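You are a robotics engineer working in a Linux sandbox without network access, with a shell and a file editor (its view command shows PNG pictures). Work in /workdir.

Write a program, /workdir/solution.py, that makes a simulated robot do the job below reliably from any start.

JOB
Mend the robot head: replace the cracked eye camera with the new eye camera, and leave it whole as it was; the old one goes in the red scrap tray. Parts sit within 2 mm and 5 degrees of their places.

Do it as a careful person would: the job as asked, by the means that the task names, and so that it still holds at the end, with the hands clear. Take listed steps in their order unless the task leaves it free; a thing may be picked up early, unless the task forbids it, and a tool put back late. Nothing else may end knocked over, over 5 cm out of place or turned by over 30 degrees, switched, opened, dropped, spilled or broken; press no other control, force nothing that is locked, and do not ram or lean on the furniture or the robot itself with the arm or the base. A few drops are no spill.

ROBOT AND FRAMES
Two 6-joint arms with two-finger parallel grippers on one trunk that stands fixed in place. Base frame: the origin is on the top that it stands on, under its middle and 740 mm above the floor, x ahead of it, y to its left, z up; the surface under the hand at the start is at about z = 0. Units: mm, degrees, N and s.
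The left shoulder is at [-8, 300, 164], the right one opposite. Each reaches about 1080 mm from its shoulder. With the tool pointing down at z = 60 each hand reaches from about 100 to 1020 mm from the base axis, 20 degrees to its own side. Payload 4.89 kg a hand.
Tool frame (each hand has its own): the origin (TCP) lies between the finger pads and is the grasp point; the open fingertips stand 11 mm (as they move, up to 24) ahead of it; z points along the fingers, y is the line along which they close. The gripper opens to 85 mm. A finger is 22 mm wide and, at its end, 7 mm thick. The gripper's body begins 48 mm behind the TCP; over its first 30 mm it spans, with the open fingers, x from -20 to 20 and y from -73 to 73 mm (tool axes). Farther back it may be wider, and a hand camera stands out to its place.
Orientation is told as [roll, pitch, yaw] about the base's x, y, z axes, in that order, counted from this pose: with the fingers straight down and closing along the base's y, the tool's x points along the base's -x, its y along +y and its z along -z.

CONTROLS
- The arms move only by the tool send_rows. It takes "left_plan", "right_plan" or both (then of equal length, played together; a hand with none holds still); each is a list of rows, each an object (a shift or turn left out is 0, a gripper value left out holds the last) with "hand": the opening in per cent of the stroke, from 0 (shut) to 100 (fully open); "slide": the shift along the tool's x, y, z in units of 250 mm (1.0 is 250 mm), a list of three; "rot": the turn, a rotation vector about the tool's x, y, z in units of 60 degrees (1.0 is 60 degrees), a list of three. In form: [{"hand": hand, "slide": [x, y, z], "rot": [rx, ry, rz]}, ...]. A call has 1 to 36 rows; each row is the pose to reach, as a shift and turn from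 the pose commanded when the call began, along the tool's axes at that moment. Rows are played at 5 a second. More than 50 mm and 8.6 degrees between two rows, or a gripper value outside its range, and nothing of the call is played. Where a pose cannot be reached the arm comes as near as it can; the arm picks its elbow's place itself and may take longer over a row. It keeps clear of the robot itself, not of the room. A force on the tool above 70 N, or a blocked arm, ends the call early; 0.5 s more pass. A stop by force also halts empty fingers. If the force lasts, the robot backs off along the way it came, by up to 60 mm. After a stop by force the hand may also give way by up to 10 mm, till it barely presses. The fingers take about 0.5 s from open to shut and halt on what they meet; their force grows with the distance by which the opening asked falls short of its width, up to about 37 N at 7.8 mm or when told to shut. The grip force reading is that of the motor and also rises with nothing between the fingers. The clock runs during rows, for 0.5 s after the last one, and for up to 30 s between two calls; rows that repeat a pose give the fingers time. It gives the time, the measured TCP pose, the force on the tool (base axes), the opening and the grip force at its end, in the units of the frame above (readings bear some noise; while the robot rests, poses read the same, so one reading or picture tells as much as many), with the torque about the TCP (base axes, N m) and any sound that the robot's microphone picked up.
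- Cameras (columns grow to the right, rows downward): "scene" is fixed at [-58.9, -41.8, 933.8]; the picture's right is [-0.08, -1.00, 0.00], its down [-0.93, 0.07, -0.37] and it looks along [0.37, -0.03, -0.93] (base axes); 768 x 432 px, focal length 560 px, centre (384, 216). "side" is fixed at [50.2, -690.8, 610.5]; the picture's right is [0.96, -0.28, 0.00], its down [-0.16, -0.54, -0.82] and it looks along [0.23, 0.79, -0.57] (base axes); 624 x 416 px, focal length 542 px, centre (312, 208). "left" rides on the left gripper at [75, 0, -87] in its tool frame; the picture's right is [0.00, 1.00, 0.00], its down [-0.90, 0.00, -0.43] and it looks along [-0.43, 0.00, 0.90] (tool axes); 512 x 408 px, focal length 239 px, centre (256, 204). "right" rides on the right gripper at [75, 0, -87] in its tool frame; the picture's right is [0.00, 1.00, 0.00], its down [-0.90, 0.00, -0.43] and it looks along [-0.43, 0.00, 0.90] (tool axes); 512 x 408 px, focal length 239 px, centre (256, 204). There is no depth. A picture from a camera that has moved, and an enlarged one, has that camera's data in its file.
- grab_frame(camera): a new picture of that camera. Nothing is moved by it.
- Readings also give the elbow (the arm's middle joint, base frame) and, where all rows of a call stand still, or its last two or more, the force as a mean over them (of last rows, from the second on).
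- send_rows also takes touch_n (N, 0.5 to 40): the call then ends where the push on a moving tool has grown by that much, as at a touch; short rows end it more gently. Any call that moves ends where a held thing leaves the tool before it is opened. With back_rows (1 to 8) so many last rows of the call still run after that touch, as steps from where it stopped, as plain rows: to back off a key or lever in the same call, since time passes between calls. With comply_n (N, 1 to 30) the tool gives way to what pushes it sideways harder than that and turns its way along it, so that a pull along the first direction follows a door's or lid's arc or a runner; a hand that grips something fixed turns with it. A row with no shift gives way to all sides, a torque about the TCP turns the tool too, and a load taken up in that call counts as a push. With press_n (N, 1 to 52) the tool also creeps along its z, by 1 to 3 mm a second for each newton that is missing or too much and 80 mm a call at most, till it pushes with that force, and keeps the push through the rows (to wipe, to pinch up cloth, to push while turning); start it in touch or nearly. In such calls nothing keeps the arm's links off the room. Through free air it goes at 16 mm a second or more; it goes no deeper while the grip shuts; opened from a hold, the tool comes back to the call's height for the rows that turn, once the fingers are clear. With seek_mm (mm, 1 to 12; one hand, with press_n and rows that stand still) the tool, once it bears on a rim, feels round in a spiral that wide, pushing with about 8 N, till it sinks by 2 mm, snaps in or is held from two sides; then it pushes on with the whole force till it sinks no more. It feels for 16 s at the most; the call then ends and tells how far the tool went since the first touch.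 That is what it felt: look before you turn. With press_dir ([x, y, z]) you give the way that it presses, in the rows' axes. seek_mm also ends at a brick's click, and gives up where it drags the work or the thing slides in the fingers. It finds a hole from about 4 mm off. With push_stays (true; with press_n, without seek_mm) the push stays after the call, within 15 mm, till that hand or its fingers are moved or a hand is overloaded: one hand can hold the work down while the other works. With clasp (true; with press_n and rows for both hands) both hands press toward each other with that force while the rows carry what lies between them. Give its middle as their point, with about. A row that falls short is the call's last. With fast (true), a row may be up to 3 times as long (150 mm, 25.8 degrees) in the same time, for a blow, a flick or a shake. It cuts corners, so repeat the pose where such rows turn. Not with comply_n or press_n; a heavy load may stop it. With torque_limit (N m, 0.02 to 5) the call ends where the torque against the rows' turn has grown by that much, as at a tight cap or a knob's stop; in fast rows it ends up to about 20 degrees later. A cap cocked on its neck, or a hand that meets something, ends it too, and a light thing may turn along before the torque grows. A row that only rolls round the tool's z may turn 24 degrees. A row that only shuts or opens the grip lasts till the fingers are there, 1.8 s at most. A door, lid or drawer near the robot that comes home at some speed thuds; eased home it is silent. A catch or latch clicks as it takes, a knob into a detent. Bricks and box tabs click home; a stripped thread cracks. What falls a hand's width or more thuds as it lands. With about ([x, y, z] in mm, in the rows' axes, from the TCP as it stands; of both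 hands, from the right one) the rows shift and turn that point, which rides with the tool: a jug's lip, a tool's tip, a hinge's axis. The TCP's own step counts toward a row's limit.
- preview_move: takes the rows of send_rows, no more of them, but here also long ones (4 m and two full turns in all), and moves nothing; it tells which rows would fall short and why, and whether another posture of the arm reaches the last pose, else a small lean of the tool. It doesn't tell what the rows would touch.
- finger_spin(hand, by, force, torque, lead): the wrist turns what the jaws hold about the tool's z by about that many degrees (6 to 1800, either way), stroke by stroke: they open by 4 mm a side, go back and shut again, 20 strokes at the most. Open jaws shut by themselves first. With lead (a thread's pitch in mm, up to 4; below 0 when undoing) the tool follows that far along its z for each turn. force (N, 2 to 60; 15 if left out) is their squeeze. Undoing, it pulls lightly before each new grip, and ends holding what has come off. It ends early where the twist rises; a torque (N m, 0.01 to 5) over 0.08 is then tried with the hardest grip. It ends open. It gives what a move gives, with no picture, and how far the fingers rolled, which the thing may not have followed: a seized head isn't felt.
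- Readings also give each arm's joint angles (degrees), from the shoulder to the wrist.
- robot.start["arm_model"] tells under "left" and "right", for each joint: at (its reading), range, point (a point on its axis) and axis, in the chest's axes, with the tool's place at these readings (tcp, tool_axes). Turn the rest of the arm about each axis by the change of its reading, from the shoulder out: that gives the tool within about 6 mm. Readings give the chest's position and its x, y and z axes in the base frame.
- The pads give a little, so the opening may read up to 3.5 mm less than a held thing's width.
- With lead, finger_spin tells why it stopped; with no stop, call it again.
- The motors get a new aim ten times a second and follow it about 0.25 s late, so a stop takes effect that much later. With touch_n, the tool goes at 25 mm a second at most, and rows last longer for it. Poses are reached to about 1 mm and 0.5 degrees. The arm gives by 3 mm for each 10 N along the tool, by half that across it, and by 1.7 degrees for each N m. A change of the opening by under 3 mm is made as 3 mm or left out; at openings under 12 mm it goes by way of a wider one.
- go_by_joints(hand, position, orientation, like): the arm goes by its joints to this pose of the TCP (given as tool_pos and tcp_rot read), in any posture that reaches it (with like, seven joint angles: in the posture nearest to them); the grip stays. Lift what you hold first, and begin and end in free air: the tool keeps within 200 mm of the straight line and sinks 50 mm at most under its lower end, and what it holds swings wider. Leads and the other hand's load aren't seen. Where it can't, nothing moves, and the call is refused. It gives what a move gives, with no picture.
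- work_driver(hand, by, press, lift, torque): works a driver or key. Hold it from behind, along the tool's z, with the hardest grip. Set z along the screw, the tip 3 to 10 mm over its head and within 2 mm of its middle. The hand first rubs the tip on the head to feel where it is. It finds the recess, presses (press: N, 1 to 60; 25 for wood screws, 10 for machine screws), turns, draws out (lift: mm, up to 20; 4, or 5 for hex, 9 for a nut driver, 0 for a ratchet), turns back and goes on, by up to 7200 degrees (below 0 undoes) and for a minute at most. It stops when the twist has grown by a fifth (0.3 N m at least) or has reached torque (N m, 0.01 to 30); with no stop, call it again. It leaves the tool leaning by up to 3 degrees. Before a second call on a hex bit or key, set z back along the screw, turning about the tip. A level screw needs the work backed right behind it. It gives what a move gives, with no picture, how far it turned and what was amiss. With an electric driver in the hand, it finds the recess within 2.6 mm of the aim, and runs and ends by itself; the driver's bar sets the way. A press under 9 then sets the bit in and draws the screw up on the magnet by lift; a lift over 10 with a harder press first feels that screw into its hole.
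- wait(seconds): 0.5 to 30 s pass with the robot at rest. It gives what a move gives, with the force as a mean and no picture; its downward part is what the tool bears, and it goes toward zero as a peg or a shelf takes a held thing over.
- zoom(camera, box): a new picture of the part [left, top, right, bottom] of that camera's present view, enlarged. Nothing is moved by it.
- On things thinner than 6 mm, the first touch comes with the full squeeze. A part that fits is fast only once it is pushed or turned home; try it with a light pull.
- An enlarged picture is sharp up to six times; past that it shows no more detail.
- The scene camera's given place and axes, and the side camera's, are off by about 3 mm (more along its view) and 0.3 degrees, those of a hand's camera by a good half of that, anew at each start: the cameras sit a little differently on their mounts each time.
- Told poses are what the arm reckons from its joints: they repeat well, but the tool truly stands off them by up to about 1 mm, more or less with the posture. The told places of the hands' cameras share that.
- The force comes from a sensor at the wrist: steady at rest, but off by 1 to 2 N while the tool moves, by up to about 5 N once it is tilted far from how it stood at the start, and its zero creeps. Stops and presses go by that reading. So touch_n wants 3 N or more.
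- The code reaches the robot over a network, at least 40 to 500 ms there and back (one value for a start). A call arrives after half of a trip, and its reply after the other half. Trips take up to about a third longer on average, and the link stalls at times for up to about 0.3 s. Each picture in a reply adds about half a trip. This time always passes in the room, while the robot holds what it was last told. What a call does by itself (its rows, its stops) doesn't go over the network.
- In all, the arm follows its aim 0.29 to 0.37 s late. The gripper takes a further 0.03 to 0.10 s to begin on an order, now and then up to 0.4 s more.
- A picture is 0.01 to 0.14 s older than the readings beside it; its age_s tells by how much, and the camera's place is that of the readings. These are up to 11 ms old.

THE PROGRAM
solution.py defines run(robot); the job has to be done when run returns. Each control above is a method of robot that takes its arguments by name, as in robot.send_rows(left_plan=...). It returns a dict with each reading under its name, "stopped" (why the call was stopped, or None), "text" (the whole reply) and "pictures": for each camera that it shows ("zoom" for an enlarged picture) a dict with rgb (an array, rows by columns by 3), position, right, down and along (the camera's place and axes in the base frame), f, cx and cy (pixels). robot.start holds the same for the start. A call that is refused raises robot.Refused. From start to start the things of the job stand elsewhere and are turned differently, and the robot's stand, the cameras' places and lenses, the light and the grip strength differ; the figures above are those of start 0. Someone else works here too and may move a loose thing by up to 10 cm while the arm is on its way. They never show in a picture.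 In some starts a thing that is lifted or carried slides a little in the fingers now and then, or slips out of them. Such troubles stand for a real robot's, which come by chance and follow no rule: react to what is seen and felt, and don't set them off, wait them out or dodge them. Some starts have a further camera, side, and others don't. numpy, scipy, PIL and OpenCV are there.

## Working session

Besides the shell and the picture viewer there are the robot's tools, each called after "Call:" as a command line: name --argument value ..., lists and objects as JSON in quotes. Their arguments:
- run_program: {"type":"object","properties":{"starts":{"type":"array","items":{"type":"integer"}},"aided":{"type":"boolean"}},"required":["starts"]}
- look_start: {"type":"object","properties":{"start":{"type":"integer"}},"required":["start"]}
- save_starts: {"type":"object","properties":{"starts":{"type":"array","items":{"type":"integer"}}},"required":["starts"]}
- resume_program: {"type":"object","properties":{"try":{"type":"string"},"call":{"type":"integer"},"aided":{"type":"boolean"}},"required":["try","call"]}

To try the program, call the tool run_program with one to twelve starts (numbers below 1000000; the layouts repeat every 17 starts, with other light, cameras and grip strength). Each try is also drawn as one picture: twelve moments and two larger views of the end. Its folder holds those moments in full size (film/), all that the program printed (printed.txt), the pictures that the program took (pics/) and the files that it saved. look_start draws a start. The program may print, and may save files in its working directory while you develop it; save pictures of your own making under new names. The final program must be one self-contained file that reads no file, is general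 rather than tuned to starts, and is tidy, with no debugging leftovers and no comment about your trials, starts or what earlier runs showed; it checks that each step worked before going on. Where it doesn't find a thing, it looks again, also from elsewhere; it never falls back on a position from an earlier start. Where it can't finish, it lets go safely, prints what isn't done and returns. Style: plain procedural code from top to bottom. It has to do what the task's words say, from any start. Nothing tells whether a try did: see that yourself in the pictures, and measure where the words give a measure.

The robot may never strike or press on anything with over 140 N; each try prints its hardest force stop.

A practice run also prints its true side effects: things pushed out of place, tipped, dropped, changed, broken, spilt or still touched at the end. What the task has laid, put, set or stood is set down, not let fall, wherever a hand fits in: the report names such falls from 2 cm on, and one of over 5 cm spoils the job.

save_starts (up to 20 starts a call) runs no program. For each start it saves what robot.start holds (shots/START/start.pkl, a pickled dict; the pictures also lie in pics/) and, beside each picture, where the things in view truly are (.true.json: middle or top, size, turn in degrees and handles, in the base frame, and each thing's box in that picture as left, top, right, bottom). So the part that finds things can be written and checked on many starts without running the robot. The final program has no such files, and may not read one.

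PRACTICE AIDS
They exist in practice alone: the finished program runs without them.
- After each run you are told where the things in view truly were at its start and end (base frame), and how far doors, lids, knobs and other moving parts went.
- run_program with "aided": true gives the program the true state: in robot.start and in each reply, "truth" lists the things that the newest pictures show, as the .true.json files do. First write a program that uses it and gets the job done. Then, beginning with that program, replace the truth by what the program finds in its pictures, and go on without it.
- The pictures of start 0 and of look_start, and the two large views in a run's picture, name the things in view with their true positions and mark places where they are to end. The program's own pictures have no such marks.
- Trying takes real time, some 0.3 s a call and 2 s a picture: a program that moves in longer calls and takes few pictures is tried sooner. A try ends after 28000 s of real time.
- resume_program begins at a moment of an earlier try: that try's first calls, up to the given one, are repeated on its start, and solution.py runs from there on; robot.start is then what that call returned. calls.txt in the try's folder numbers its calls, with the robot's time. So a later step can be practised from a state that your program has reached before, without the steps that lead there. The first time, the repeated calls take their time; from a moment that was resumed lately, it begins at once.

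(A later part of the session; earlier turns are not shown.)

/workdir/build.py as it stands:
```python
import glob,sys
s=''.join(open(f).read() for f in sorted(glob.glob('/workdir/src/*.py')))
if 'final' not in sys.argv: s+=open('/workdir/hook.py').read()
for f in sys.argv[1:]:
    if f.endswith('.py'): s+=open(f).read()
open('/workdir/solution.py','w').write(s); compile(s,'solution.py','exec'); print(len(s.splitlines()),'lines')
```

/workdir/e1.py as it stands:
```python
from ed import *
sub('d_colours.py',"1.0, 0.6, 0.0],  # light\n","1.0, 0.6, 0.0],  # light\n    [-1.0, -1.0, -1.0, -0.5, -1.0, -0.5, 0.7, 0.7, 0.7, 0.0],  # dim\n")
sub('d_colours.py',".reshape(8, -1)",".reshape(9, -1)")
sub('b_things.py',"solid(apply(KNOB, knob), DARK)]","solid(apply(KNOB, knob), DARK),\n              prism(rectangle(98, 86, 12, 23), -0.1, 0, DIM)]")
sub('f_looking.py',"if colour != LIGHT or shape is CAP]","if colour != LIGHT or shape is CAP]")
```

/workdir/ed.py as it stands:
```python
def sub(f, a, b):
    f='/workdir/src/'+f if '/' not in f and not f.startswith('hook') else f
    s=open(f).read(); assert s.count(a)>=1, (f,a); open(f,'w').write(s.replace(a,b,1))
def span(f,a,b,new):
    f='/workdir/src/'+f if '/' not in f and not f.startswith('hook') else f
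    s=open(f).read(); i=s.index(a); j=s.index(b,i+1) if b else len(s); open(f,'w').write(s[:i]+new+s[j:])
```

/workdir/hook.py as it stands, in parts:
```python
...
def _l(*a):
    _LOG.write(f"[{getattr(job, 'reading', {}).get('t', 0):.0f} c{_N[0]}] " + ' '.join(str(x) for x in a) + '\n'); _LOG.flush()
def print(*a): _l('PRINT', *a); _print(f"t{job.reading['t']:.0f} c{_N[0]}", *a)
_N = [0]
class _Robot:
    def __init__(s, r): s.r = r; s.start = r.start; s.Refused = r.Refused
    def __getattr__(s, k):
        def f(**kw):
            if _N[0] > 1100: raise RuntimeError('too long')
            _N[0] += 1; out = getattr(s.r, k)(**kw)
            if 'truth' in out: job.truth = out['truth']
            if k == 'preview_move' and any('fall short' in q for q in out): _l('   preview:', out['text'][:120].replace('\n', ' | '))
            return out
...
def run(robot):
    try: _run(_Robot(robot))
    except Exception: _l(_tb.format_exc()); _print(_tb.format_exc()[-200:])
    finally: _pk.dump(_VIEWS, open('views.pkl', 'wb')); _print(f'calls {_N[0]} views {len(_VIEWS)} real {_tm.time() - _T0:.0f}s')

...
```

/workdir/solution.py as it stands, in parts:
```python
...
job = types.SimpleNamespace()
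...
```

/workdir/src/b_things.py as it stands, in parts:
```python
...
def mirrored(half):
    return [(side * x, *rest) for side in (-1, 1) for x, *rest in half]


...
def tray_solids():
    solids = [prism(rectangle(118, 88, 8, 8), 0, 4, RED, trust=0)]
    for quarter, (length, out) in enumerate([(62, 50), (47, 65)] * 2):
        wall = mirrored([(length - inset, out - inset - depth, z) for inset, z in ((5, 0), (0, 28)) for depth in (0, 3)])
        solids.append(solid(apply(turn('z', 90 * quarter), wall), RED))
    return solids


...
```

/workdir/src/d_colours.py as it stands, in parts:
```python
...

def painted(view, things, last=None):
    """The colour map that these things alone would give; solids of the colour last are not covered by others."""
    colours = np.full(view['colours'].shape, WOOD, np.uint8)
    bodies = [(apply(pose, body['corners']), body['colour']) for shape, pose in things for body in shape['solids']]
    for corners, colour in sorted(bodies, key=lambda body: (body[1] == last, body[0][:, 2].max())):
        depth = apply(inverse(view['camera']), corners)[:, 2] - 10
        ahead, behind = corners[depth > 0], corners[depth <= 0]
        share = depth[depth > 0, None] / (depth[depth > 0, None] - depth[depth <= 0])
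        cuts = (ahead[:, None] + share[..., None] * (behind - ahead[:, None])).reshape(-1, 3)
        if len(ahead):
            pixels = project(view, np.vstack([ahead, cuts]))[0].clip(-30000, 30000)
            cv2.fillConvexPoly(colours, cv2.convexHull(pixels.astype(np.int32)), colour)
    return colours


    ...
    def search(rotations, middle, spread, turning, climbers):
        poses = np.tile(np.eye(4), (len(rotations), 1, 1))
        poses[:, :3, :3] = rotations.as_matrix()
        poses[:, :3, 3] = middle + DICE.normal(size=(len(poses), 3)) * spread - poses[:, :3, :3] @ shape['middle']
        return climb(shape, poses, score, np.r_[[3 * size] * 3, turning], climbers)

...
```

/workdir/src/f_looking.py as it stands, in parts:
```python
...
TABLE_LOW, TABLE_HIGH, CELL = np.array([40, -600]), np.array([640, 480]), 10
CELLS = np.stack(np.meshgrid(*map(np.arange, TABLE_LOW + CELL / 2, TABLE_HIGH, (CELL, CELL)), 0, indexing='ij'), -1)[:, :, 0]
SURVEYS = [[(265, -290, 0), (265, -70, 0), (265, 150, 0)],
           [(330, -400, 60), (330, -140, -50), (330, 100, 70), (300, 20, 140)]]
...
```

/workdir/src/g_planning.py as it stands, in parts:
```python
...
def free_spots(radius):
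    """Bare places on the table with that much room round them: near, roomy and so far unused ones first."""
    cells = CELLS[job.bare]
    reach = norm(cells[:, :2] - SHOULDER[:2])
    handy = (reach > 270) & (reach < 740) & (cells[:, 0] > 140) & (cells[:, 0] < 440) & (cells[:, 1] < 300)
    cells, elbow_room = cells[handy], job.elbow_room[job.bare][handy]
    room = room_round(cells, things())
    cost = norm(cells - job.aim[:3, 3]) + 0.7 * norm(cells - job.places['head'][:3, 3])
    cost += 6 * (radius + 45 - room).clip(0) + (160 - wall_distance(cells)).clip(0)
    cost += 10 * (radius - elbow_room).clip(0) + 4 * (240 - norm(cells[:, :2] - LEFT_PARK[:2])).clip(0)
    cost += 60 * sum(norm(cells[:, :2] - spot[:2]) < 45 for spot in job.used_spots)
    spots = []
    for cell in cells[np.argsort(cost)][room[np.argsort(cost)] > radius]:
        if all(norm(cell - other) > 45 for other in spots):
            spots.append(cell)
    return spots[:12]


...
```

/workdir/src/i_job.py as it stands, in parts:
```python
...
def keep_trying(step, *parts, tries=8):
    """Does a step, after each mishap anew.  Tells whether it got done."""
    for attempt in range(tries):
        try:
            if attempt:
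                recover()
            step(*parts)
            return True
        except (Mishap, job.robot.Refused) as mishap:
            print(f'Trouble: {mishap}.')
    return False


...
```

```bash
cd /workdir && grep -v '   play' runs/023_start22/log.txt | grep -v preview | sed -n '/DROP cap/,/tell_eyes/p' | grep -v 'fit \(head\|tray\|board\|leaflet\)' | cut -c1-150; grep -v '   play' runs/023_start22/log.txt | grep -v preview | sed -n '/> make_handy new eye/,/> put_in new eye/p' | grep -v 'fit \(head\|tray\|board\|leaflet\)' | tail -22| cut -c1-150
```

```text
[371 c304] PRINT DROP cap 365.2 -325.6 190.2
[375 c306] PRINT Trouble: the cap slipped out of the fingers.
[375 c306] > recover
[377 c309] > survey
[387 c321] > locate cap
[387 c321]   stray ['365.0 -315.0 31.3 s0.50', '278.2 -305.0 57.4 s0.17', '415.0 475.0 31.3 s0.12', '315.0 475.0 31.3 s0.09', '435.0 -375.0 31.3 s0.09
[387 c321] > examine cap
[400 c333]   loose at 365.0 -315.0 31.3
[400 c333]   fit cap views [58, 59, 60] q 0.93 -> 360.1 -321.4 0.1 -0.2 -0.0 -167.2 moved 0.0 0.0
[400 c333] > pick_up cap
[400 c334]   grasp cap use 0 width 40 gap 51 in part 0.0 -12.0 63.5 0.0 0.0 90.0 lean 0
[417 c339]   fit cap views [61] q 0.86 -> 360.1 -321.6 -0.5 -0.0 -0.1 -167.2 moved 0.6 0.2
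[425 c344]   fit cap views [62] q 0.78 -> 359.9 -321.7 24.0 0.0 -0.2 -167.2 moved 0.3 0.1
[425 c344]   fit cap views [62] q 0.78 -> 359.9 -321.7 24.0 0.0 -0.2 -167.2 moved 21.8 20.0
[425 c344]   grip 0.1 -12.1 63.8 -0.1 -0.0 90.0
[425 c346] > set_down
[440 c352]   fit cap views [64] q 0.77 -> 404.7 -495.7 34.6 -0.1 0.1 -160.0 moved 0.1 0.1
[440 c352]   fit cap views [64] q 0.77 -> 404.7 -495.7 34.6 -0.1 0.1 -160.0 moved 21.9 20.1
[440 c352]   grip 0.0 -12.1 63.8 -0.2 -0.1 90.0
[450 c357]   fit cap views [65] q 0.84 -> 404.9 -496.0 -0.4 0.0 -0.1 -160.1 moved 0.3 0.2
[450 c357] > tell_eyes_apart
[518 c414]   stray ['365.0 -375.0 11.0 s0.54', '365.0 -455.0 11.0 s0.30', '415.0 -435.0 11.0 s0.25', '395.0 -395.0 11.0 s0.23']
[518 c414] > examine new eye
[531 c426]   loose at 365.0 -375.0 11.0
[531 c426]   fit new eye views [78, 79, 80] q 0.94 -> 374.3 -384.8 11.7 79.7 89.2 -30.4 moved 0.0 0.0
[531 c426] > make_handy new eye
[531 c427]   grasp new eye use 1 width 30 gap 41 in part -18.3 -6.0 10.6 0.0 60.0 180.0 lean 30
[531 c427] > pick_up new eye
[531 c428]   grasp new eye use 1 width 30 gap 41 in part -18.3 -6.0 10.6 0.0 60.0 180.0 lean 30
[543 c432]   fit new eye views [81] q 0.95 -> 374.3 -384.9 12.3 -21.0 89.6 -130.8 moved 0.5 1.0
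[552 c437]   fit new eye views [82] q 0.95 -> 374.1 -383.8 36.8 -8.8 88.7 -118.4 moved 1.3 1.1
[552 c437]   grip -18.6 -5.7 12.0 0.1 58.9 180.0
[552 c440] > set_down
[558 c445]   fit new eye views [84] q 0.92 -> 371.2 -346.9 55.3 0.2 -0.1 -99.8 moved 0.5 0.3
[558 c445]   grip -18.6 -5.6 11.6 -0.0 58.7 179.7
[567 c450]   fit new eye views [85] q 0.95 -> 371.7 -346.2 20.0 0.1 0.5 -100.1 moved 0.3 0.8
[567 c451]   grasp new eye use 0 width 24 gap 35 in part 0.0 0.0 15.1 0.0 0.0 90.0 lean 1
[567 c451] > pick_up new eye
[567 c452]   grasp new eye use 0 width 24 gap 35 in part 0.0 0.0 15.1 0.0 0.0 90.0 lean 1
[580 c458]   fit new eye views [86] q 0.91 -> 371.9 -345.9 19.3 1.1 0.1 -99.8 moved 0.7 1.1
[588 c463]   fit new eye views [87] q 0.93 -> 373.0 -346.7 43.4 1.5 0.1 -99.8 moved 1.3 0.4
[588 c463]   grip 0.1 -1.1 15.7 -0.0 0.4 90.1
[588 c463] > put_in new eye
```

```bash
cd /workdir && python3 - <<'E'
from ed import *
sub('b_things.py','''        wall = mirrored([(length - inset, out - inset - depth, z) for inset, z in ((5, 0), (0, 28)) for depth in (0, 3)])
''','''        wall = mirrored([(length - inset, out - inset - depth, z)
                         for inset, z in ((5, 0), (0, 28)) for depth in (0, 3)])
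''')
sub('f_looking.py','''CELLS = np.stack(np.meshgrid(*map(np.arange, TABLE_LOW + CELL / 2, TABLE_HIGH, (CELL, CELL)), 0, indexing='ij'), -1)[:, :, 0]
''','''CELLS = np.array([[(x, y, 0) for y in np.arange(TABLE_LOW[1] + CELL / 2, TABLE_HIGH[1], CELL)]
                  for x in np.arange(TABLE_LOW[0] + CELL / 2, TABLE_HIGH[0], CELL)])
''')
sub('g_planning.py','''    handy = (reach > 270) & (reach < 740) & (cells[:, 0] > 140) & (cells[:, 0] < 440) & (cells[:, 1] < 300)
    cells, elbow_room = cells[handy], job.elbow_room[job.bare][handy]
''','''    within = (reach > 270) & (reach < 740) & (cells[:, 0] > 140) & (cells[:, 0] < 440) & (cells[:, 1] < 300)
    cells, elbow_room = cells[within], job.elbow_room[job.bare][within]
''')
sub('i_job.py','''    """Does a step, after each mishap anew.  Tells whether it got done."""''','''    """Does a step, and anew after whatever went wrong.  Tells whether it got done."""''')
sub('i_job.py','''        except (Mishap, job.robot.Refused) as mishap:
            print(f'Trouble: {mishap}.')''','''        except Exception as trouble:
            print(f'Trouble: {trouble}.')''')
E
python3 - <<'E'
import re
s=open('/workdir/hook.py').read()
s=s.replace("raise RuntimeError('too long')","raise KeyboardInterrupt('too long')").replace("    except Exception: _l(_tb.format_exc())","    except BaseException: _l(_tb.format_exc())")
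s=s.replace("def print(*a): _l('PRINT', *a);","def print(*a):\n    import sys\n    if sys.exc_info()[0] not in (None, Mishap): _l(_tb.format_exc()); _print('BUG')\n    _l('PRINT', *a);")
open('/workdir/hook.py','w').write(s)
E
python3 build.py && python3 - <<'E'
import ast,re,collections
s=''.join(open(f).read() for f in sorted(__import__('glob').glob('/workdir/src/*.py')))
t=ast.parse(s); names=collections.Counter(n.id for n in ast.walk(t) if isinstance(n,ast.Name) and isinstance(n.ctx,ast.Load))
for n in t.body:
    if isinstance(n,ast.FunctionDef):
        if not names[n.name]: print('unused',n.name)
        loads={m.id for m in ast.walk(n) if isinstance(m,ast.Name) and isinstance(m.ctx,ast.Load)}
        st={m.id for m in ast.walk(n) if isinstance(m,ast.Name) and isinstance(m.ctx,ast.Store)}|{a.arg for m in ast.walk(n) if isinstance(m,ast.arguments) for a in m.args}
        if st-loads-{'_'}: print(n.name,'unused locals',st-loads-{'_'})
        sh=st&{m.name for m in t.body if isinstance(m,ast.FunctionDef)}
        if sh: print(n.name,'shadows',sh)
    elif isinstance(n,ast.Assign):
        for m in ast.walk(n):
            if isinstance(m,ast.Name) and isinstance(m.ctx,ast.Store) and not names[m.id]: print('unused',m.id)
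import solution; print(solution.CELLS.shape, solution.CELLS[0,0], solution.CELLS[-1,-1])
E
rm -f log.txt
```

```text
1861 lines
painted shadows {'things'}
unused run
(60, 108, 3) [  45. -595.    0.] [635. 475.   0.]
```

```bash
cd /workdir && python3 - <<'E'
from ed import *
sub('d_colours.py','def painted(view, things, last=None):','def painted(view, shown, last=None):')
sub('d_colours.py',"""that these things alone would give""","""that the things shown alone would give""")
sub('d_colours.py',"for shape, pose in things for body","for shape, pose in shown for body")
E
python3 build.py; rm -f runs/022_start*/views.pkl; awk 'length>120{print FILENAME": "FNR": "length}' src/*.py
cat > rep.py <<'E'
# compact report of a batch: python3 rep.py 024
import sys,glob,re
for d in sorted(glob.glob(f'/workdir/runs/{sys.argv[1]}_start*')):
    try: L=open(d+'/log.txt').read().splitlines()
    except: continue
    qs=[(float(m.group(2)),m.group(1)) for l in L for m in [re.search(r'fit (.*) views .* q ([-\d.]+)',l)] if m and m.group(1) not in('tray','board','leaflet')]
    F=[abs(float(x)) for l in L for m in [re.search(r' F (\S+) (\S+) (\S+)',l)] if m for x in m.groups()]
    print(d.split('/')[-1],'maxF',max(F),'low q',sorted(qs)[:4],'refused',sum('preview:' in l for l in L),'examines',sum('> examine' in l for l in L),'pickups',sum('> pick_up' in l for l in L))
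E
```

```text
1861 lines
```

Call:
run_program --starts '[34,35,36,37,38,39]' --aided true

```text
start 34: the program ran to its end; ended at 530 s after 362 calls; force stops 0; side effects: none; picture: runs/024_start34/film.png
truly, at the start (base frame, mm): robot head middle [233.0, -79.0, 56.0], turned -137.0 degrees; skull cap middle [248.0, -96.0, 101.0], turned -137.0 degrees; eye camera middle [241.0, -56.0, 89.0], turned -137.0 degrees; eye camera middle [221.0, -233.0, 14.0], turned 172.0 degrees; pointed ear middle [288.0, -89.0, 127.0], turned -137.0 degrees; pointed ear middle [239.0, -134.0, 127.0], turned -137.0 degrees; cracked eye camera middle [210.0, -85.0, 89.0], turned -137.0 degrees; head scrap top [284.0, 137.0, 4.0], turned -87.0 degrees; red blade fuse middle [528.0, -262.0, 628.0], turned -90.0 degrees; red scrap tray middle [284.0, 137.0, 14.0], turned -87.0 degrees; green blade fuse middle [528.0, -206.0, 628.0], turned -90.0 degrees; fuse and relay board middle [590.0, -290.0, 614.0], turned -90.0 degrees; head leaflet middle [583.0, -33.0, 133.0], turned -82.0 degrees; purple motor card middle [532.0, 103.0, 635.0], turned -90.0 degrees; purple motor card middle [532.0, 159.0, 635.0], turned -90.0 degrees; spare eye board middle [283.0, -278.0, 14.0], turned -98.0 degrees
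truly, at the end (base frame, mm): robot head middle [233.0, -79.0, 56.0], turned -137.0 degrees; skull cap middle [249.0, -96.0, 101.0], turned -137.0 degrees; eye camera middle [241.0, -57.0, 89.0], turned -137.0 degrees; eye camera middle [210.0, -85.0, 89.0], turned -137.0 degrees; pointed ear middle [288.0, -89.0, 127.0], turned -138.0 degrees; pointed ear middle [239.0, -134.0, 127.0], turned -137.0 degrees; cracked eye camera middle [278.0, 145.0, 16.0], turned -140.0 degrees; head scrap top [284.0, 137.0, 4.0], turned -87.0 degrees; spare eye board middle [283.0, -278.0, 14.0], turned -98.0 degrees; red scrap tray middle [284.0, 137.0, 14.0], turned -87.0 degrees; purple motor card middle [532.0, 271.0, 635.0], turned -90.0 degrees; motor card board middle [590.0, 190.0, 614.0], turned -90.0 degrees; purple motor card middle [532.0, 215.0, 635.0], turned -90.0 degrees; head leaflet middle [583.0, -33.0, 133.0], turned -82.0 degrees; purple motor card middle [532.0, 159.0, 635.0], turned -90.0 degrees; purple motor card middle [532.0, 103.0, 635.0], turned -90.0 degrees
t522 c357 The head is mended and the cracked eye is in the tray.
calls 362 views 76 real 934s

start 35: the program ran to its end; ended at 524 s after 478 calls; force stops 0; side effects: none; picture: runs/024_start35/film.png
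truly, at the start (base frame, mm): robot head middle [174.0, -3.0, 56.0], turned -105.0 degrees; skull cap middle [196.0, -9.0, 101.0], turned -105.0 degrees; eye camera middle [169.0, 20.0, 89.0], turned -105.0 degrees; eye camera middle [192.0, -218.0, 23.0], turned -139.0 degrees; pointed ear middle [226.0, 17.0, 127.0], turned -105.0 degrees; pointed ear middle [209.0, -47.0, 127.0], turned -105.0 degrees; cracked eye camera middle [158.0, -21.0, 89.0], turned -105.0 degrees; head scrap top [246.0, 233.0, 4.0], turned -121.0 degrees; head leaflet middle [545.0, 61.0, 133.0], turned -87.0 degrees; spare eye board middle [227.0, -175.0, 14.0], turned -118.0 degrees; red scrap tray middle [246.0, 233.0, 14.0], turned -121.0 degrees
truly, at the end (base frame, mm): robot head middle [174.0, -3.0, 56.0], turned -105.0 degrees; skull cap middle [196.0, -9.0, 101.0], turned -105.0 degrees; eye camera middle [169.0, 20.0, 89.0], turned -105.0 degrees; eye camera middle [158.0, -21.0, 90.0], turned -105.0 degrees; pointed ear middle [226.0, 17.0, 127.0], turned -105.0 degrees; pointed ear middle [209.0, -47.0, 127.0], turned -105.0 degrees; cracked eye camera middle [235.0, 235.0, 16.0], turned -100.0 degrees; head scrap top [246.0, 233.0, 4.0], turned -121.0 degrees; spare eye board middle [227.0, -175.0, 14.0], turned -118.0 degrees; head leaflet middle [545.0, 61.0, 133.0], turned -87.0 degrees; red scrap tray middle [246.0, 233.0, 14.0], turned -121.0 degrees
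t71 c60 Trouble: the new eye slipped out of the fingers.
t519 c473 The head is mended and the cracked eye is in the tray.
calls 478 views 84 real 1235s

start 36: the program ran to its end; ended at 652 s after 432 calls; force stops 0; side effects: none; picture: runs/024_start36/film.png
truly, at the start (base frame, mm): robot head middle [265.0, -45.0, 56.0], turned -116.0 degrees; skull cap middle [286.0, -55.0, 101.0], turned -116.0 degrees; eye camera middle [265.0, -21.0, 89.0], turned -116.0 degrees; eye camera middle [223.0, -304.0, 23.0], turned 72.0 degrees; pointed ear middle [320.0, -35.0, 127.0], turned -116.0 degrees; pointed ear middle [291.0, -94.0, 127.0], turned -116.0 degrees; cracked eye camera middle [246.0, -58.0, 89.0], turned -116.0 degrees; head scrap top [220.0, 160.0, 4.0], turned -84.0 degrees; head leaflet middle [532.0, -27.0, 133.0], turned -79.0 degrees; motor card board middle [540.0, 140.0, 614.0], turned -90.0 degrees; purple motor card middle [482.0, 221.0, 635.0], turned -90.0 degrees; purple motor card middle [482.0, 165.0, 635.0], turned -90.0 degrees; spare eye board middle [206.0, -352.0, 14.0], turned -104.0 degrees
truly, at the end (base frame, mm): robot head middle [265.0, -45.0, 56.0], turned -117.0 degrees; skull cap middle [286.0, -55.0, 101.0], turned -116.0 degrees; eye camera middle [265.0, -21.0, 89.0], turned -117.0 degrees; eye camera middle [246.0, -59.0, 89.0], turned -116.0 degrees; pointed ear middle [320.0, -35.0, 127.0], turned -117.0 degrees; pointed ear middle [291.0, -94.0, 127.0], turned -116.0 degrees; cracked eye camera middle [204.0, 162.0, 16.0], turned -100.0 degrees; head scrap top [220.0, 160.0, 4.0], turned -84.0 degrees; spare eye board middle [206.0, -352.0, 14.0], turned -104.0 degrees; red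 scrap tray middle [220.0, 160.0, 14.0], turned -84.0 degrees; head leaflet middle [532.0, -27.0, 133.0], turned -79.0 degrees; purple motor card middle [482.0, 221.0, 635.0], turned -90.0 degrees; motor card board middle [540.0, 140.0, 614.0], turned -90.0 degrees; purple motor card middle [482.0, 165.0, 635.0], turned -90.0 degrees
t88 c62 Trouble: the new eye slipped out of the fingers.
t644 c427 The head is mended and the cracked eye is in the tray.
calls 432 views 89 real 1072s

start 37: the program ran to its end; ended at 473 s after 394 calls; force stops 0; side effects: none; picture: runs/024_start37/film.png
truly, at the start (base frame, mm): robot head middle [248.0, -67.0, 56.0], turned -45.0 degrees; skull cap middle [265.0, -51.0, 101.0], turned -45.0 degrees; eye camera middle [226.0, -60.0, 89.0], turned -45.0 degrees; eye camera middle [203.0, -220.0, 15.0], turned -163.0 degrees; pointed ear middle [257.0, -12.0, 127.0], turned -45.0 degrees; pointed ear middle [304.0, -58.0, 127.0], turned -45.0 degrees; cracked eye camera middle [256.0, -89.0, 89.0], turned -45.0 degrees; head scrap top [244.0, 135.0, 4.0], turned -94.0 degrees; spare eye board middle [283.0, -244.0, 14.0], turned -89.0 degrees; head leaflet middle [587.0, -121.0, 133.0], turned -78.0 degrees; red scrap tray middle [244.0, 135.0, 14.0], turned -94.0 degrees
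truly, at the end (base frame, mm): robot head middle [248.0, -67.0, 56.0], turned -45.0 degrees; skull cap middle [265.0, -50.0, 101.0], turned -45.0 degrees; eye camera middle [226.0, -60.0, 89.0], turned -45.0 degrees; eye camera middle [256.0, -89.0, 89.0], turned -45.0 degrees; pointed ear middle [257.0, -12.0, 127.0], turned -45.0 degrees; pointed ear middle [304.0, -58.0, 127.0], turned -45.0 degrees; cracked eye camera middle [235.0, 123.0, 16.0], turned -40.0 degrees; head scrap top [244.0, 135.0, 4.0], turned -94.0 degrees; spare eye board middle [283.0, -244.0, 14.0], turned -89.0 degrees; red scrap tray middle [244.0, 135.0, 14.0], turned -94.0 degrees; head leaflet middle [587.0, -121.0, 133.0], turned -78.0 degrees
t468 c389 The head is mended and the cracked eye is in the tray.
calls 394 views 79 real 836s

start 38: the program ran to its end; ended at 469 s after 331 calls; force stops 0; side effects: none; picture: runs/024_start38/film.png
truly, at the start (base frame, mm): robot head middle [213.0, -54.0, 56.0], turned -61.0 degrees; skull cap middle [233.0, -43.0, 101.0], turned -61.0 degrees; eye camera middle [193.0, -41.0, 89.0], turned -61.0 degrees; eye camera middle [198.0, -292.0, 23.0], turned 51.0 degrees; pointed ear middle [236.0, -3.0, 127.0], turned -61.0 degrees; pointed ear middle [269.0, -61.0, 127.0], turned -61.0 degrees; cracked eye camera middle [214.0, -78.0, 89.0], turned -61.0 degrees; head scrap top [203.0, 149.0, 4.0], turned -90.0 degrees; head leaflet middle [544.0, -207.0, 133.0], turned -81.0 degrees; spare eye board middle [238.0, -290.0, 14.0], turned -87.0 degrees; leg controller chassis middle [540.0, -100.0, 645.0], turned 0.0 degrees; green blade fuse middle [478.0, -256.0, 628.0], turned -90.0 degrees; fuse and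 relay board middle [540.0, -340.0, 614.0], turned -90.0 degrees; red blade fuse middle [478.0, -312.0, 628.0], turned -90.0 degrees; red processor module middle [565.0, -268.0, 624.0], turned -90.0 degrees; red scrap tray middle [203.0, 149.0, 14.0], turned -90.0 degrees
truly, at the end (base frame, mm): robot head middle [213.0, -54.0, 56.0], turned -61.0 degrees; skull cap middle [233.0, -42.0, 101.0], turned -61.0 degrees; eye camera middle [193.0, -41.0, 89.0], turned -61.0 degrees; eye camera middle [214.0, -78.0, 89.0], turned -61.0 degrees; pointed ear middle [236.0, -3.0, 127.0], turned -61.0 degrees; pointed ear middle [269.0, -61.0, 127.0], turned -61.0 degrees; cracked eye camera middle [194.0, 143.0, 16.0], turned -60.0 degrees; head scrap top [203.0, 149.0, 4.0], turned -90.0 degrees; spare eye board middle [238.0, -290.0, 14.0], turned -87.0 degrees; head leaflet middle [544.0, -207.0, 133.0], turned -81.0 degrees; red scrap tray middle [203.0, 149.0, 14.0], turned -90.0 degrees; green blade fuse middle [478.0, -256.0, 628.0], turned -90.0 degrees; red blade fuse middle [478.0, -312.0, 628.0], turned -90.0 degrees; fuse and relay board middle [540.0, -340.0, 614.0], turned -90.0 degrees
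t462 c326 The head is mended and the cracked eye is in the tray.
calls 331 views 71 real 832s

start 39: the program ran to its end; ended at 541 s after 366 calls; force stops 0; side effects: none; picture: runs/024_start39/film.png
truly, at the start (base frame, mm): robot head middle [255.0, -108.0, 56.0], turned -159.0 degrees; skull cap middle [264.0, -129.0, 101.0], turned -159.0 degrees; eye camera middle [271.0, -90.0, 89.0], turned -159.0 degrees; eye camera middle [182.0, -321.0, 23.0], turned -155.0 degrees; pointed ear middle [302.0, -138.0, 127.0], turned -159.0 degrees; pointed ear middle [241.0, -162.0, 127.0], turned -159.0 degrees; cracked eye camera middle [232.0, -105.0, 89.0], turned -159.0 degrees; head scrap top [205.0, 128.0, 4.0], turned -100.0 degrees; head leaflet middle [524.0, -111.0, 133.0], turned -83.0 degrees; red scrap tray middle [205.0, 128.0, 14.0], turned -100.0 degrees; spare eye board middle [230.0, -311.0, 14.0], turned -79.0 degrees
truly, at the end (base frame, mm): robot head middle [255.0, -108.0, 56.0], turned -159.0 degrees; skull cap middle [264.0, -129.0, 101.0], turned -158.0 degrees; eye camera middle [271.0, -90.0, 89.0], turned -159.0 degrees; eye camera middle [232.0, -105.0, 89.0], turned -159.0 degrees; pointed ear middle [302.0, -138.0, 127.0], turned -159.0 degrees; pointed ear middle [241.0, -162.0, 127.0], turned -159.0 degrees; cracked eye camera middle [200.0, 139.0, 16.0], turned -160.0 degrees; head scrap top [205.0, 128.0, 4.0], turned -100.0 degrees; spare eye board middle [230.0, -311.0, 14.0], turned -79.0 degrees; head leaflet middle [524.0, -111.0, 133.0], turned -83.0 degrees; red scrap tray middle [205.0, 128.0, 14.0], turned -100.0 degrees
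t533 c361 The head is mended and the cracked eye is in the tray.
calls 366 views 76 real 928s
```

```bash
cd /workdir && python3 rep.py 024; for s in 35 36; do grep -v preview runs/024_start$s/log.txt | grep -B7 'slipped out' | cut -c1-200; done
```

```text
024_start34 maxF 18.5 low q [(0.75, 'head'), (0.76, 'cap'), (0.76, 'cap'), (0.76, 'cracked eye')] refused 1 examines 1 pickups 6
024_start35 maxF 18.3 low q [(0.74, 'cap'), (0.74, 'cap'), (0.76, 'cap'), (0.76, 'cap')] refused 65 examines 2 pickups 7
024_start36 maxF 16.6 low q [(0.43, 'cracked eye'), (0.72, 'head'), (0.73, 'cap'), (0.73, 'cap')] refused 12 examines 3 pickups 7
024_start37 maxF 17.2 low q [(0.36, 'cracked eye'), (0.8, 'cap'), (0.8, 'cap'), (0.81, 'cracked eye')] refused 18 examines 2 pickups 6
024_start38 maxF 16.4 low q [(0.73, 'cap'), (0.74, 'cap'), (0.75, 'cap'), (0.75, 'cap')] refused 0 examines 1 pickups 5
024_start39 maxF 17.1 low q [(0.75, 'cracked eye'), (0.77, 'cap'), (0.77, 'cap'), (0.77, 'cap')] refused 12 examines 1 pickups 6
[59 c52]    play n7  {'touch_n': 12} to 204.4 -214.6 63.4 1.2 45.6 14.6 err 0.3 0.4 -0.6 0.3d F -0.8 -1.4 -1.2 T 0.12 -0.02 -0.17 gap 30.0/None 28.5N
[59 c53]   fit new eye views [11] q 0.90 -> 196.2 -221.8 45.8 -159.5 -87.0 -7.2 moved 2.1 2.1
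[59 c53]   grip 17.3 -6.0 8.7 -0.6 -47.0 -179.5
[59 c56] > set_down
[65 c58]    play n5  {'touch_n': 10} to 204.5 -214.6 163.3 1.2 45.6 14.6 err -0.6 0.3 -0.2 0.3d F 0.2 -1.5 -1.6 T 0.12 0.13 -0.20 gap 30.0/None 28.9N
[71 c60]    play n3 C  to 261.5 -137.5 163.7 -38.4 4.3 -40.4 err 0.1 0.1 -0.1 0.0d F -0.5 -1.5 -0.6 T 0.12 -0.04 -0.09 gap 36.0/36.0 0.1N
[71 c60]    play n17  {'touch_n': 10} to 304.3 -79.6 163.3 -26.4 -34.2 -69.8 err -42.7 -57.8 0.3 47.6d F -0.5 -1.5 -0.6 T 0.12 -0.04 -0.09 gap 36.0/None 0.1N
[71 c60] PRINT Trouble: the new eye slipped out of the fingers.
[76 c54]   grip 17.2 3.1 -3.5 90.1 0.7 100.8
[76 c56] > set_down
[83 c58]    play n5  {'touch_n': 10} to 250.5 -207.5 64.6 -0.1 10.8 49.2 err -0.1 0.6 -0.0 0.3d F 0.4 0.0 0.1 T -0.02 0.03 0.02 gap 31.3/None 44.6N
[83 c60]   fit new eye views [13] q 0.91 -> 245.8 -207.2 47.6 -44.2 -89.7 4.7 moved 0.1 0.3
[83 c60]   grip 17.1 3.1 -3.5 90.1 1.0 100.7
[88 c62]    play n3 C  to 250.6 -207.2 44.4 -0.1 10.7 49.0 err -0.2 -0.1 0.0 0.1d F 0.3 0.3 0.4 T -0.05 0.03 0.01 gap 36.7/37.3 0.1N
[88 c62]    play n2  {'touch_n': 7} to 250.5 -207.5 33.9 -0.1 10.6 49.0 err -0.1 0.2 10.5 0.1d F 0.3 0.3 0.4 T -0.05 0.03 0.01 gap 36.7/None 0.1N
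[88 c62] PRINT Trouble: the new eye slipped out of the fingers.
```

Call:
run_program --starts '[40,41,42,43,44,45]' --aided true

```text
start 40: the program ran to its end; ended at 579 s after 369 calls; force stops 0; side effects: none; picture: runs/025_start40/film.png
truly, at the start (base frame, mm): robot head middle [212.0, 7.0, 56.0], turned -151.0 degrees; skull cap middle [223.0, -13.0, 101.0], turned -151.0 degrees; eye camera middle [225.0, 27.0, 89.0], turned -151.0 degrees; eye camera middle [194.0, -224.0, 23.0], turned -41.0 degrees; pointed ear middle [262.0, -16.0, 127.0], turned -151.0 degrees; pointed ear middle [205.0, -48.0, 127.0], turned -151.0 degrees; cracked eye camera middle [188.0, 7.0, 89.0], turned -151.0 degrees; head scrap top [222.0, 225.0, 4.0], turned -83.0 degrees; head leaflet middle [541.0, -76.0, 133.0], turned -87.0 degrees; red scrap tray middle [222.0, 225.0, 14.0], turned -83.0 degrees; spare eye board middle [221.0, -250.0, 14.0], turned -93.0 degrees; purple motor card middle [482.0, 209.0, 635.0], turned -90.0 degrees; purple motor card middle [482.0, 153.0, 635.0], turned -90.0 degrees; motor card board middle [540.0, 240.0, 614.0], turned -90.0 degrees; purple motor card middle [482.0, 265.0, 635.0], turned -90.0 degrees; leg controller chassis middle [540.0, 0.0, 645.0], turned 0.0 degrees
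truly, at the end (base frame, mm): robot head middle [212.0, 7.0, 56.0], turned -151.0 degrees; skull cap middle [223.0, -13.0, 101.0], turned -151.0 degrees; eye camera middle [225.0, 27.0, 89.0], turned -151.0 degrees; eye camera middle [188.0, 7.0, 89.0], turned -151.0 degrees; pointed ear middle [262.0, -16.0, 127.0], turned -152.0 degrees; pointed ear middle [205.0, -48.0, 127.0], turned -152.0 degrees; cracked eye camera middle [218.0, 234.0, 16.0], turned -160.0 degrees; head scrap top [222.0, 225.0, 4.0], turned -83.0 degrees; spare eye board middle [221.0, -250.0, 14.0], turned -93.0 degrees; red scrap tray middle [222.0, 225.0, 14.0], turned -83.0 degrees; head leaflet middle [541.0, -76.0, 133.0], turned -87.0 degrees; motor card board middle [540.0, 240.0, 614.0], turned -90.0 degrees; purple motor card middle [482.0, 321.0, 635.0], turned -90.0 degrees; purple motor card middle [482.0, 265.0, 635.0], turned -90.0 degrees; purple motor card middle [482.0, 209.0, 635.0], turned -90.0 degrees; purple motor card middle [482.0, 153.0, 635.0], turned -90.0 degrees
t570 c364 The head is mended and the cracked eye is in the tray.
calls 369 views 76 real 1028s

start 41: the program ran to its end; ended at 430 s after 352 calls; force stops 0; side effects: none; picture: runs/025_start41/film.png
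truly, at the start (base frame, mm): robot head middle [239.0, -4.0, 56.0], turned -92.0 degrees; skull cap middle [262.0, -4.0, 101.0], turned -92.0 degrees; eye camera middle [131.0, -263.0, 13.0], turned -161.0 degrees; pointed ear middle [285.0, 28.0, 127.0], turned -92.0 degrees; pointed ear middle [283.0, -38.0, 127.0], turned -92.0 degrees; cracked eye camera middle [227.0, -24.0, 89.0], turned -92.0 degrees; head scrap top [153.0, 168.0, 4.0], turned -68.0 degrees; head leaflet middle [523.0, -4.0, 133.0], turned -87.0 degrees; spare eye board middle [199.0, -217.0, 14.0], turned -83.0 degrees; green blade fuse middle [428.0, -156.0, 628.0], turned -90.0 degrees; leg controller chassis middle [490.0, 0.0, 645.0], turned 0.0 degrees; fuse and relay board middle [490.0, -240.0, 614.0], turned -90.0 degrees; red blade fuse middle [428.0, -212.0, 628.0], turned -90.0 degrees; red processor module middle [515.0, -168.0, 624.0], turned -90.0 degrees; yellow blade fuse middle [428.0, -268.0, 628.0], turned -90.0 degrees; orange blade fuse middle [428.0, -324.0, 628.0], turned -90.0 degrees
truly, at the end (base frame, mm): robot head middle [239.0, -4.0, 56.0], turned -92.0 degrees; skull cap middle [262.0, -4.0, 101.0], turned -92.0 degrees; eye camera middle [228.0, -24.0, 89.0], turned -92.0 degrees; pointed ear middle [285.0, 28.0, 127.0], turned -92.0 degrees; pointed ear middle [283.0, -38.0, 127.0], turned -92.0 degrees; cracked eye camera middle [157.0, 166.0, 16.0], turned 60.0 degrees; head scrap top [153.0, 168.0, 4.0], turned -68.0 degrees; spare eye board middle [199.0, -217.0, 14.0], turned -83.0 degrees; head leaflet middle [523.0, -4.0, 133.0], turned -87.0 degrees; yellow blade fuse middle [428.0, -268.0, 628.0], turned -90.0 degrees; red blade fuse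 middle [428.0, -212.0, 628.0], turned -90.0 degrees; red scrap tray middle [153.0, 168.0, 14.0], turned -68.0 degrees; fuse and relay board middle [490.0, -240.0, 614.0], turned -90.0 degrees; orange blade fuse middle [428.0, -324.0, 628.0], turned -90.0 degrees; green blade fuse middle [428.0, -156.0, 628.0], turned -90.0 degrees; red processor module middle [515.0, -168.0, 624.0], turned -90.0 degrees
t425 c347 The head is mended and the cracked eye is in the tray.
calls 352 views 74 real 797s

start 42: the program ran to its end; ended at 631 s after 452 calls; force stops 0; side effects: none; picture: runs/025_start42/film.png
truly, at the start (base frame, mm): robot head middle [235.0, -32.0, 56.0], turned -82.0 degrees; skull cap middle [258.0, -29.0, 101.0], turned -82.0 degrees; eye camera middle [221.0, -12.0, 89.0], turned -82.0 degrees; eye camera middle [313.0, -244.0, 23.0], turned -96.0 degrees; pointed ear middle [275.0, 7.0, 127.0], turned -82.0 degrees; pointed ear middle [284.0, -58.0, 127.0], turned -82.0 degrees; cracked eye camera middle [227.0, -54.0, 89.0], turned -82.0 degrees; head scrap top [295.0, 139.0, 4.0], turned -101.0 degrees; red scrap tray middle [295.0, 139.0, 14.0], turned -101.0 degrees; spare eye board middle [295.0, -276.0, 14.0], turned -90.0 degrees; head leaflet middle [582.0, -29.0, 133.0], turned -93.0 degrees; purple motor card middle [532.0, 103.0, 635.0], turned -90.0 degrees; purple motor card middle [532.0, 159.0, 635.0], turned -90.0 degrees; green blade fuse middle [528.0, -206.0, 628.0], turned -90.0 degrees; motor card board middle [590.0, 190.0, 614.0], turned -90.0 degrees; red blade fuse middle [528.0, -262.0, 628.0], turned -90.0 degrees
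truly, at the end (base frame, mm): robot head middle [235.0, -32.0, 56.0], turned -82.0 degrees; skull cap middle [258.0, -28.0, 101.0], turned -82.0 degrees; eye camera middle [221.0, -12.0, 89.0], turned -82.0 degrees; eye camera middle [227.0, -54.0, 89.0], turned -82.0 degrees; pointed ear middle [275.0, 7.0, 127.0], turned -82.0 degrees; pointed ear middle [284.0, -58.0, 127.0], turned -82.0 degrees; cracked eye camera middle [284.0, 136.0, 16.0], turned -80.0 degrees; head scrap top [295.0, 139.0, 4.0], turned -101.0 degrees; spare eye board middle [295.0, -276.0, 14.0], turned -90.0 degrees; red scrap tray middle [295.0, 139.0, 14.0], turned -101.0 degrees; motor card board middle [590.0, 190.0, 614.0], turned -90.0 degrees; head leaflet middle [582.0, -29.0, 133.0], turned -93.0 degrees; orange clamp bar middle [598.0, 190.0, 623.0], turned -90.0 degrees; purple motor card middle [532.0, 159.0, 635.0], turned -90.0 degrees; purple motor card middle [532.0, 103.0, 635.0], turned -90.0 degrees; red blade fuse middle [528.0, -262.0, 628.0], turned -90.0 degrees
t103 c73 Trouble: the new eye is not where it was.
t452 c323 Trouble: the cap slipped out of the fingers.
t624 c447 The head is mended and the cracked eye is in the tray.
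calls 452 views 94 real 1107s

start 43: the program ran to its end; ended at 540 s after 364 calls; force stops 0; side effects: none; picture: runs/025_start43/film.png
truly, at the start (base frame, mm): robot head middle [233.0, -57.0, 56.0], turned -72.0 degrees; skull cap middle [255.0, -50.0, 101.0], turned -72.0 degrees; eye camera middle [216.0, -40.0, 89.0], turned -72.0 degrees; eye camera middle [210.0, -201.0, 23.0], turned -137.0 degrees; pointed ear middle [265.0, -12.0, 127.0], turned -72.0 degrees; pointed ear middle [286.0, -75.0, 127.0], turned -72.0 degrees; cracked eye camera middle [229.0, -80.0, 89.0], turned -72.0 degrees; head scrap top [160.0, 203.0, 4.0], turned -76.0 degrees; head leaflet middle [500.0, -131.0, 133.0], turned -95.0 degrees; spare eye board middle [199.0, -227.0, 14.0], turned -83.0 degrees; motor card board middle [490.0, 190.0, 614.0], turned -90.0 degrees; green blade fuse middle [428.0, -206.0, 628.0], turned -90.0 degrees; leg controller chassis middle [490.0, -50.0, 645.0], turned 0.0 degrees; fuse and relay board middle [490.0, -290.0, 614.0], turned -90.0 degrees; red processor module middle [515.0, -218.0, 624.0], turned -90.0 degrees
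truly, at the end (base frame, mm): robot head middle [233.0, -57.0, 56.0], turned -72.0 degrees; skull cap middle [255.0, -50.0, 101.0], turned -72.0 degrees; eye camera middle [216.0, -40.0, 89.0], turned -72.0 degrees; eye camera middle [229.0, -80.0, 89.0], turned -72.0 degrees; pointed ear middle [265.0, -12.0, 127.0], turned -72.0 degrees; pointed ear middle [286.0, -75.0, 127.0], turned -72.0 degrees; cracked eye camera middle [163.0, 198.0, 16.0], turned 60.0 degrees; head scrap top [160.0, 203.0, 4.0], turned -76.0 degrees; spare eye board middle [199.0, -227.0, 14.0], turned -83.0 degrees; head leaflet middle [500.0, -131.0, 133.0], turned -95.0 degrees; motor card board middle [490.0, 190.0, 614.0], turned -90.0 degrees; red scrap tray middle [160.0, 203.0, 14.0], turned -76.0 degrees; green blade fuse middle [428.0, -206.0, 628.0], turned -90.0 degrees; fuse and relay board middle [490.0, -290.0, 614.0], turned -90.0 degrees; red processor module middle [515.0, -218.0, 624.0], turned -90.0 degrees
t532 c359 The head is mended and the cracked eye is in the tray.
calls 364 views 76 real 949s

start 44: the program ran to its end; ended at 546 s after 353 calls; force stops 0; side effects: none; picture: runs/025_start44/film.png
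truly, at the start (base frame, mm): robot head middle [288.0, -108.0, 56.0], turned -142.0 degrees; skull cap middle [302.0, -126.0, 101.0], turned -142.0 degrees; eye camera middle [297.0, -86.0, 89.0], turned -142.0 degrees; eye camera middle [188.0, -321.0, 23.0], turned -90.0 degrees; pointed ear middle [341.0, -123.0, 127.0], turned -142.0 degrees; pointed ear middle [289.0, -164.0, 127.0], turned -142.0 degrees; cracked eye camera middle [264.0, -112.0, 89.0], turned -142.0 degrees; head scrap top [181.0, 149.0, 4.0], turned -94.0 degrees; head leaflet middle [530.0, -68.0, 133.0], turned -97.0 degrees; red scrap tray middle [181.0, 149.0, 14.0], turned -94.0 degrees; motor card board middle [540.0, 140.0, 614.0], turned -90.0 degrees; spare eye board middle [224.0, -322.0, 14.0], turned -97.0 degrees
truly, at the end (base frame, mm): robot head middle [288.0, -108.0, 56.0], turned -142.0 degrees; skull cap middle [302.0, -126.0, 101.0], turned -142.0 degrees; eye camera middle [298.0, -86.0, 89.0], turned -142.0 degrees; eye camera middle [265.0, -112.0, 89.0], turned -142.0 degrees; pointed ear middle [341.0, -123.0, 127.0], turned -143.0 degrees; pointed ear middle [289.0, -164.0, 127.0], turned -143.0 degrees; cracked eye camera middle [185.0, 149.0, 16.0], turned -100.0 degrees; head scrap top [181.0, 149.0, 4.0], turned -94.0 degrees; spare eye board middle [224.0, -322.0, 14.0], turned -97.0 degrees; head leaflet middle [530.0, -68.0, 133.0], turned -97.0 degrees; red scrap tray middle [181.0, 149.0, 14.0], turned -94.0 degrees; motor card board middle [540.0, 140.0, 614.0], turned -90.0 degrees
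t538 c348 The head is mended and the cracked eye is in the tray.
calls 353 views 76 real 955s

start 45: the program ran to its end; ended at 543 s after 454 calls; force stops 0; side effects: none; picture: runs/025_start45/film.png
truly, at the start (base frame, mm): robot head middle [315.0, -79.0, 56.0], turned -109.0 degrees; skull cap middle [337.0, -87.0, 101.0], turned -109.0 degrees; eye camera middle [311.0, -56.0, 89.0], turned -109.0 degrees; eye camera middle [314.0, -265.0, 23.0], turned 108.0 degrees; pointed ear middle [368.0, -62.0, 127.0], turned -109.0 degrees; pointed ear middle [347.0, -125.0, 127.0], turned -109.0 degrees; cracked eye camera middle [298.0, -95.0, 89.0], turned -109.0 degrees; head scrap top [266.0, 153.0, 4.0], turned -58.0 degrees; spare eye board middle [299.0, -316.0, 14.0], turned -89.0 degrees; motor card board middle [590.0, 190.0, 614.0], turned -90.0 degrees; red scrap tray middle [266.0, 153.0, 14.0], turned -58.0 degrees; head leaflet middle [572.0, -47.0, 133.0], turned -88.0 degrees
truly, at the end (base frame, mm): robot head middle [315.0, -79.0, 56.0], turned -109.0 degrees; skull cap middle [375.0, -495.0, 29.0], turned -100.0 degrees; eye camera middle [311.0, -56.0, 89.0], turned -109.0 degrees; eye camera middle [162.0, -133.0, 12.0], turned -120.0 degrees; pointed ear middle [176.0, 16.0, 27.0], turned -160.0 degrees; pointed ear middle [385.0, 45.0, 27.0], turned -100.0 degrees; cracked eye camera middle [254.0, 156.0, 16.0], turned -100.0 degrees; head scrap top [266.0, 153.0, 4.0], turned -58.0 degrees; spare eye board middle [299.0, -316.0, 14.0], turned -89.0 degrees; red scrap tray middle [266.0, 153.0, 14.0], turned -58.0 degrees; motor card board middle [590.0, 190.0, 614.0], turned -90.0 degrees; head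 leaflet middle [572.0, -47.0, 133.0], turned -88.0 degrees
t268 c225 Trouble: the fingers did not close on the new eye as they should.
t329 c281 Trouble: the new eye met no support.
t360 c307 Trouble: the new eye met no support.
t392 c333 Trouble: the new eye met no support.
t425 c359 Trouble: the new eye met no support.
t457 c385 Trouble: the new eye met no support.
t489 c411 Trouble: the new eye met no support.
t521 c437 Trouble: the new eye met no support.
t521 c437 Not done: plug the new eye in; put the cap on; put the right ear on; put the left ear on.
t530 c446 Trouble: the new eye met no support.
calls 454 views 89 real 1028s
```

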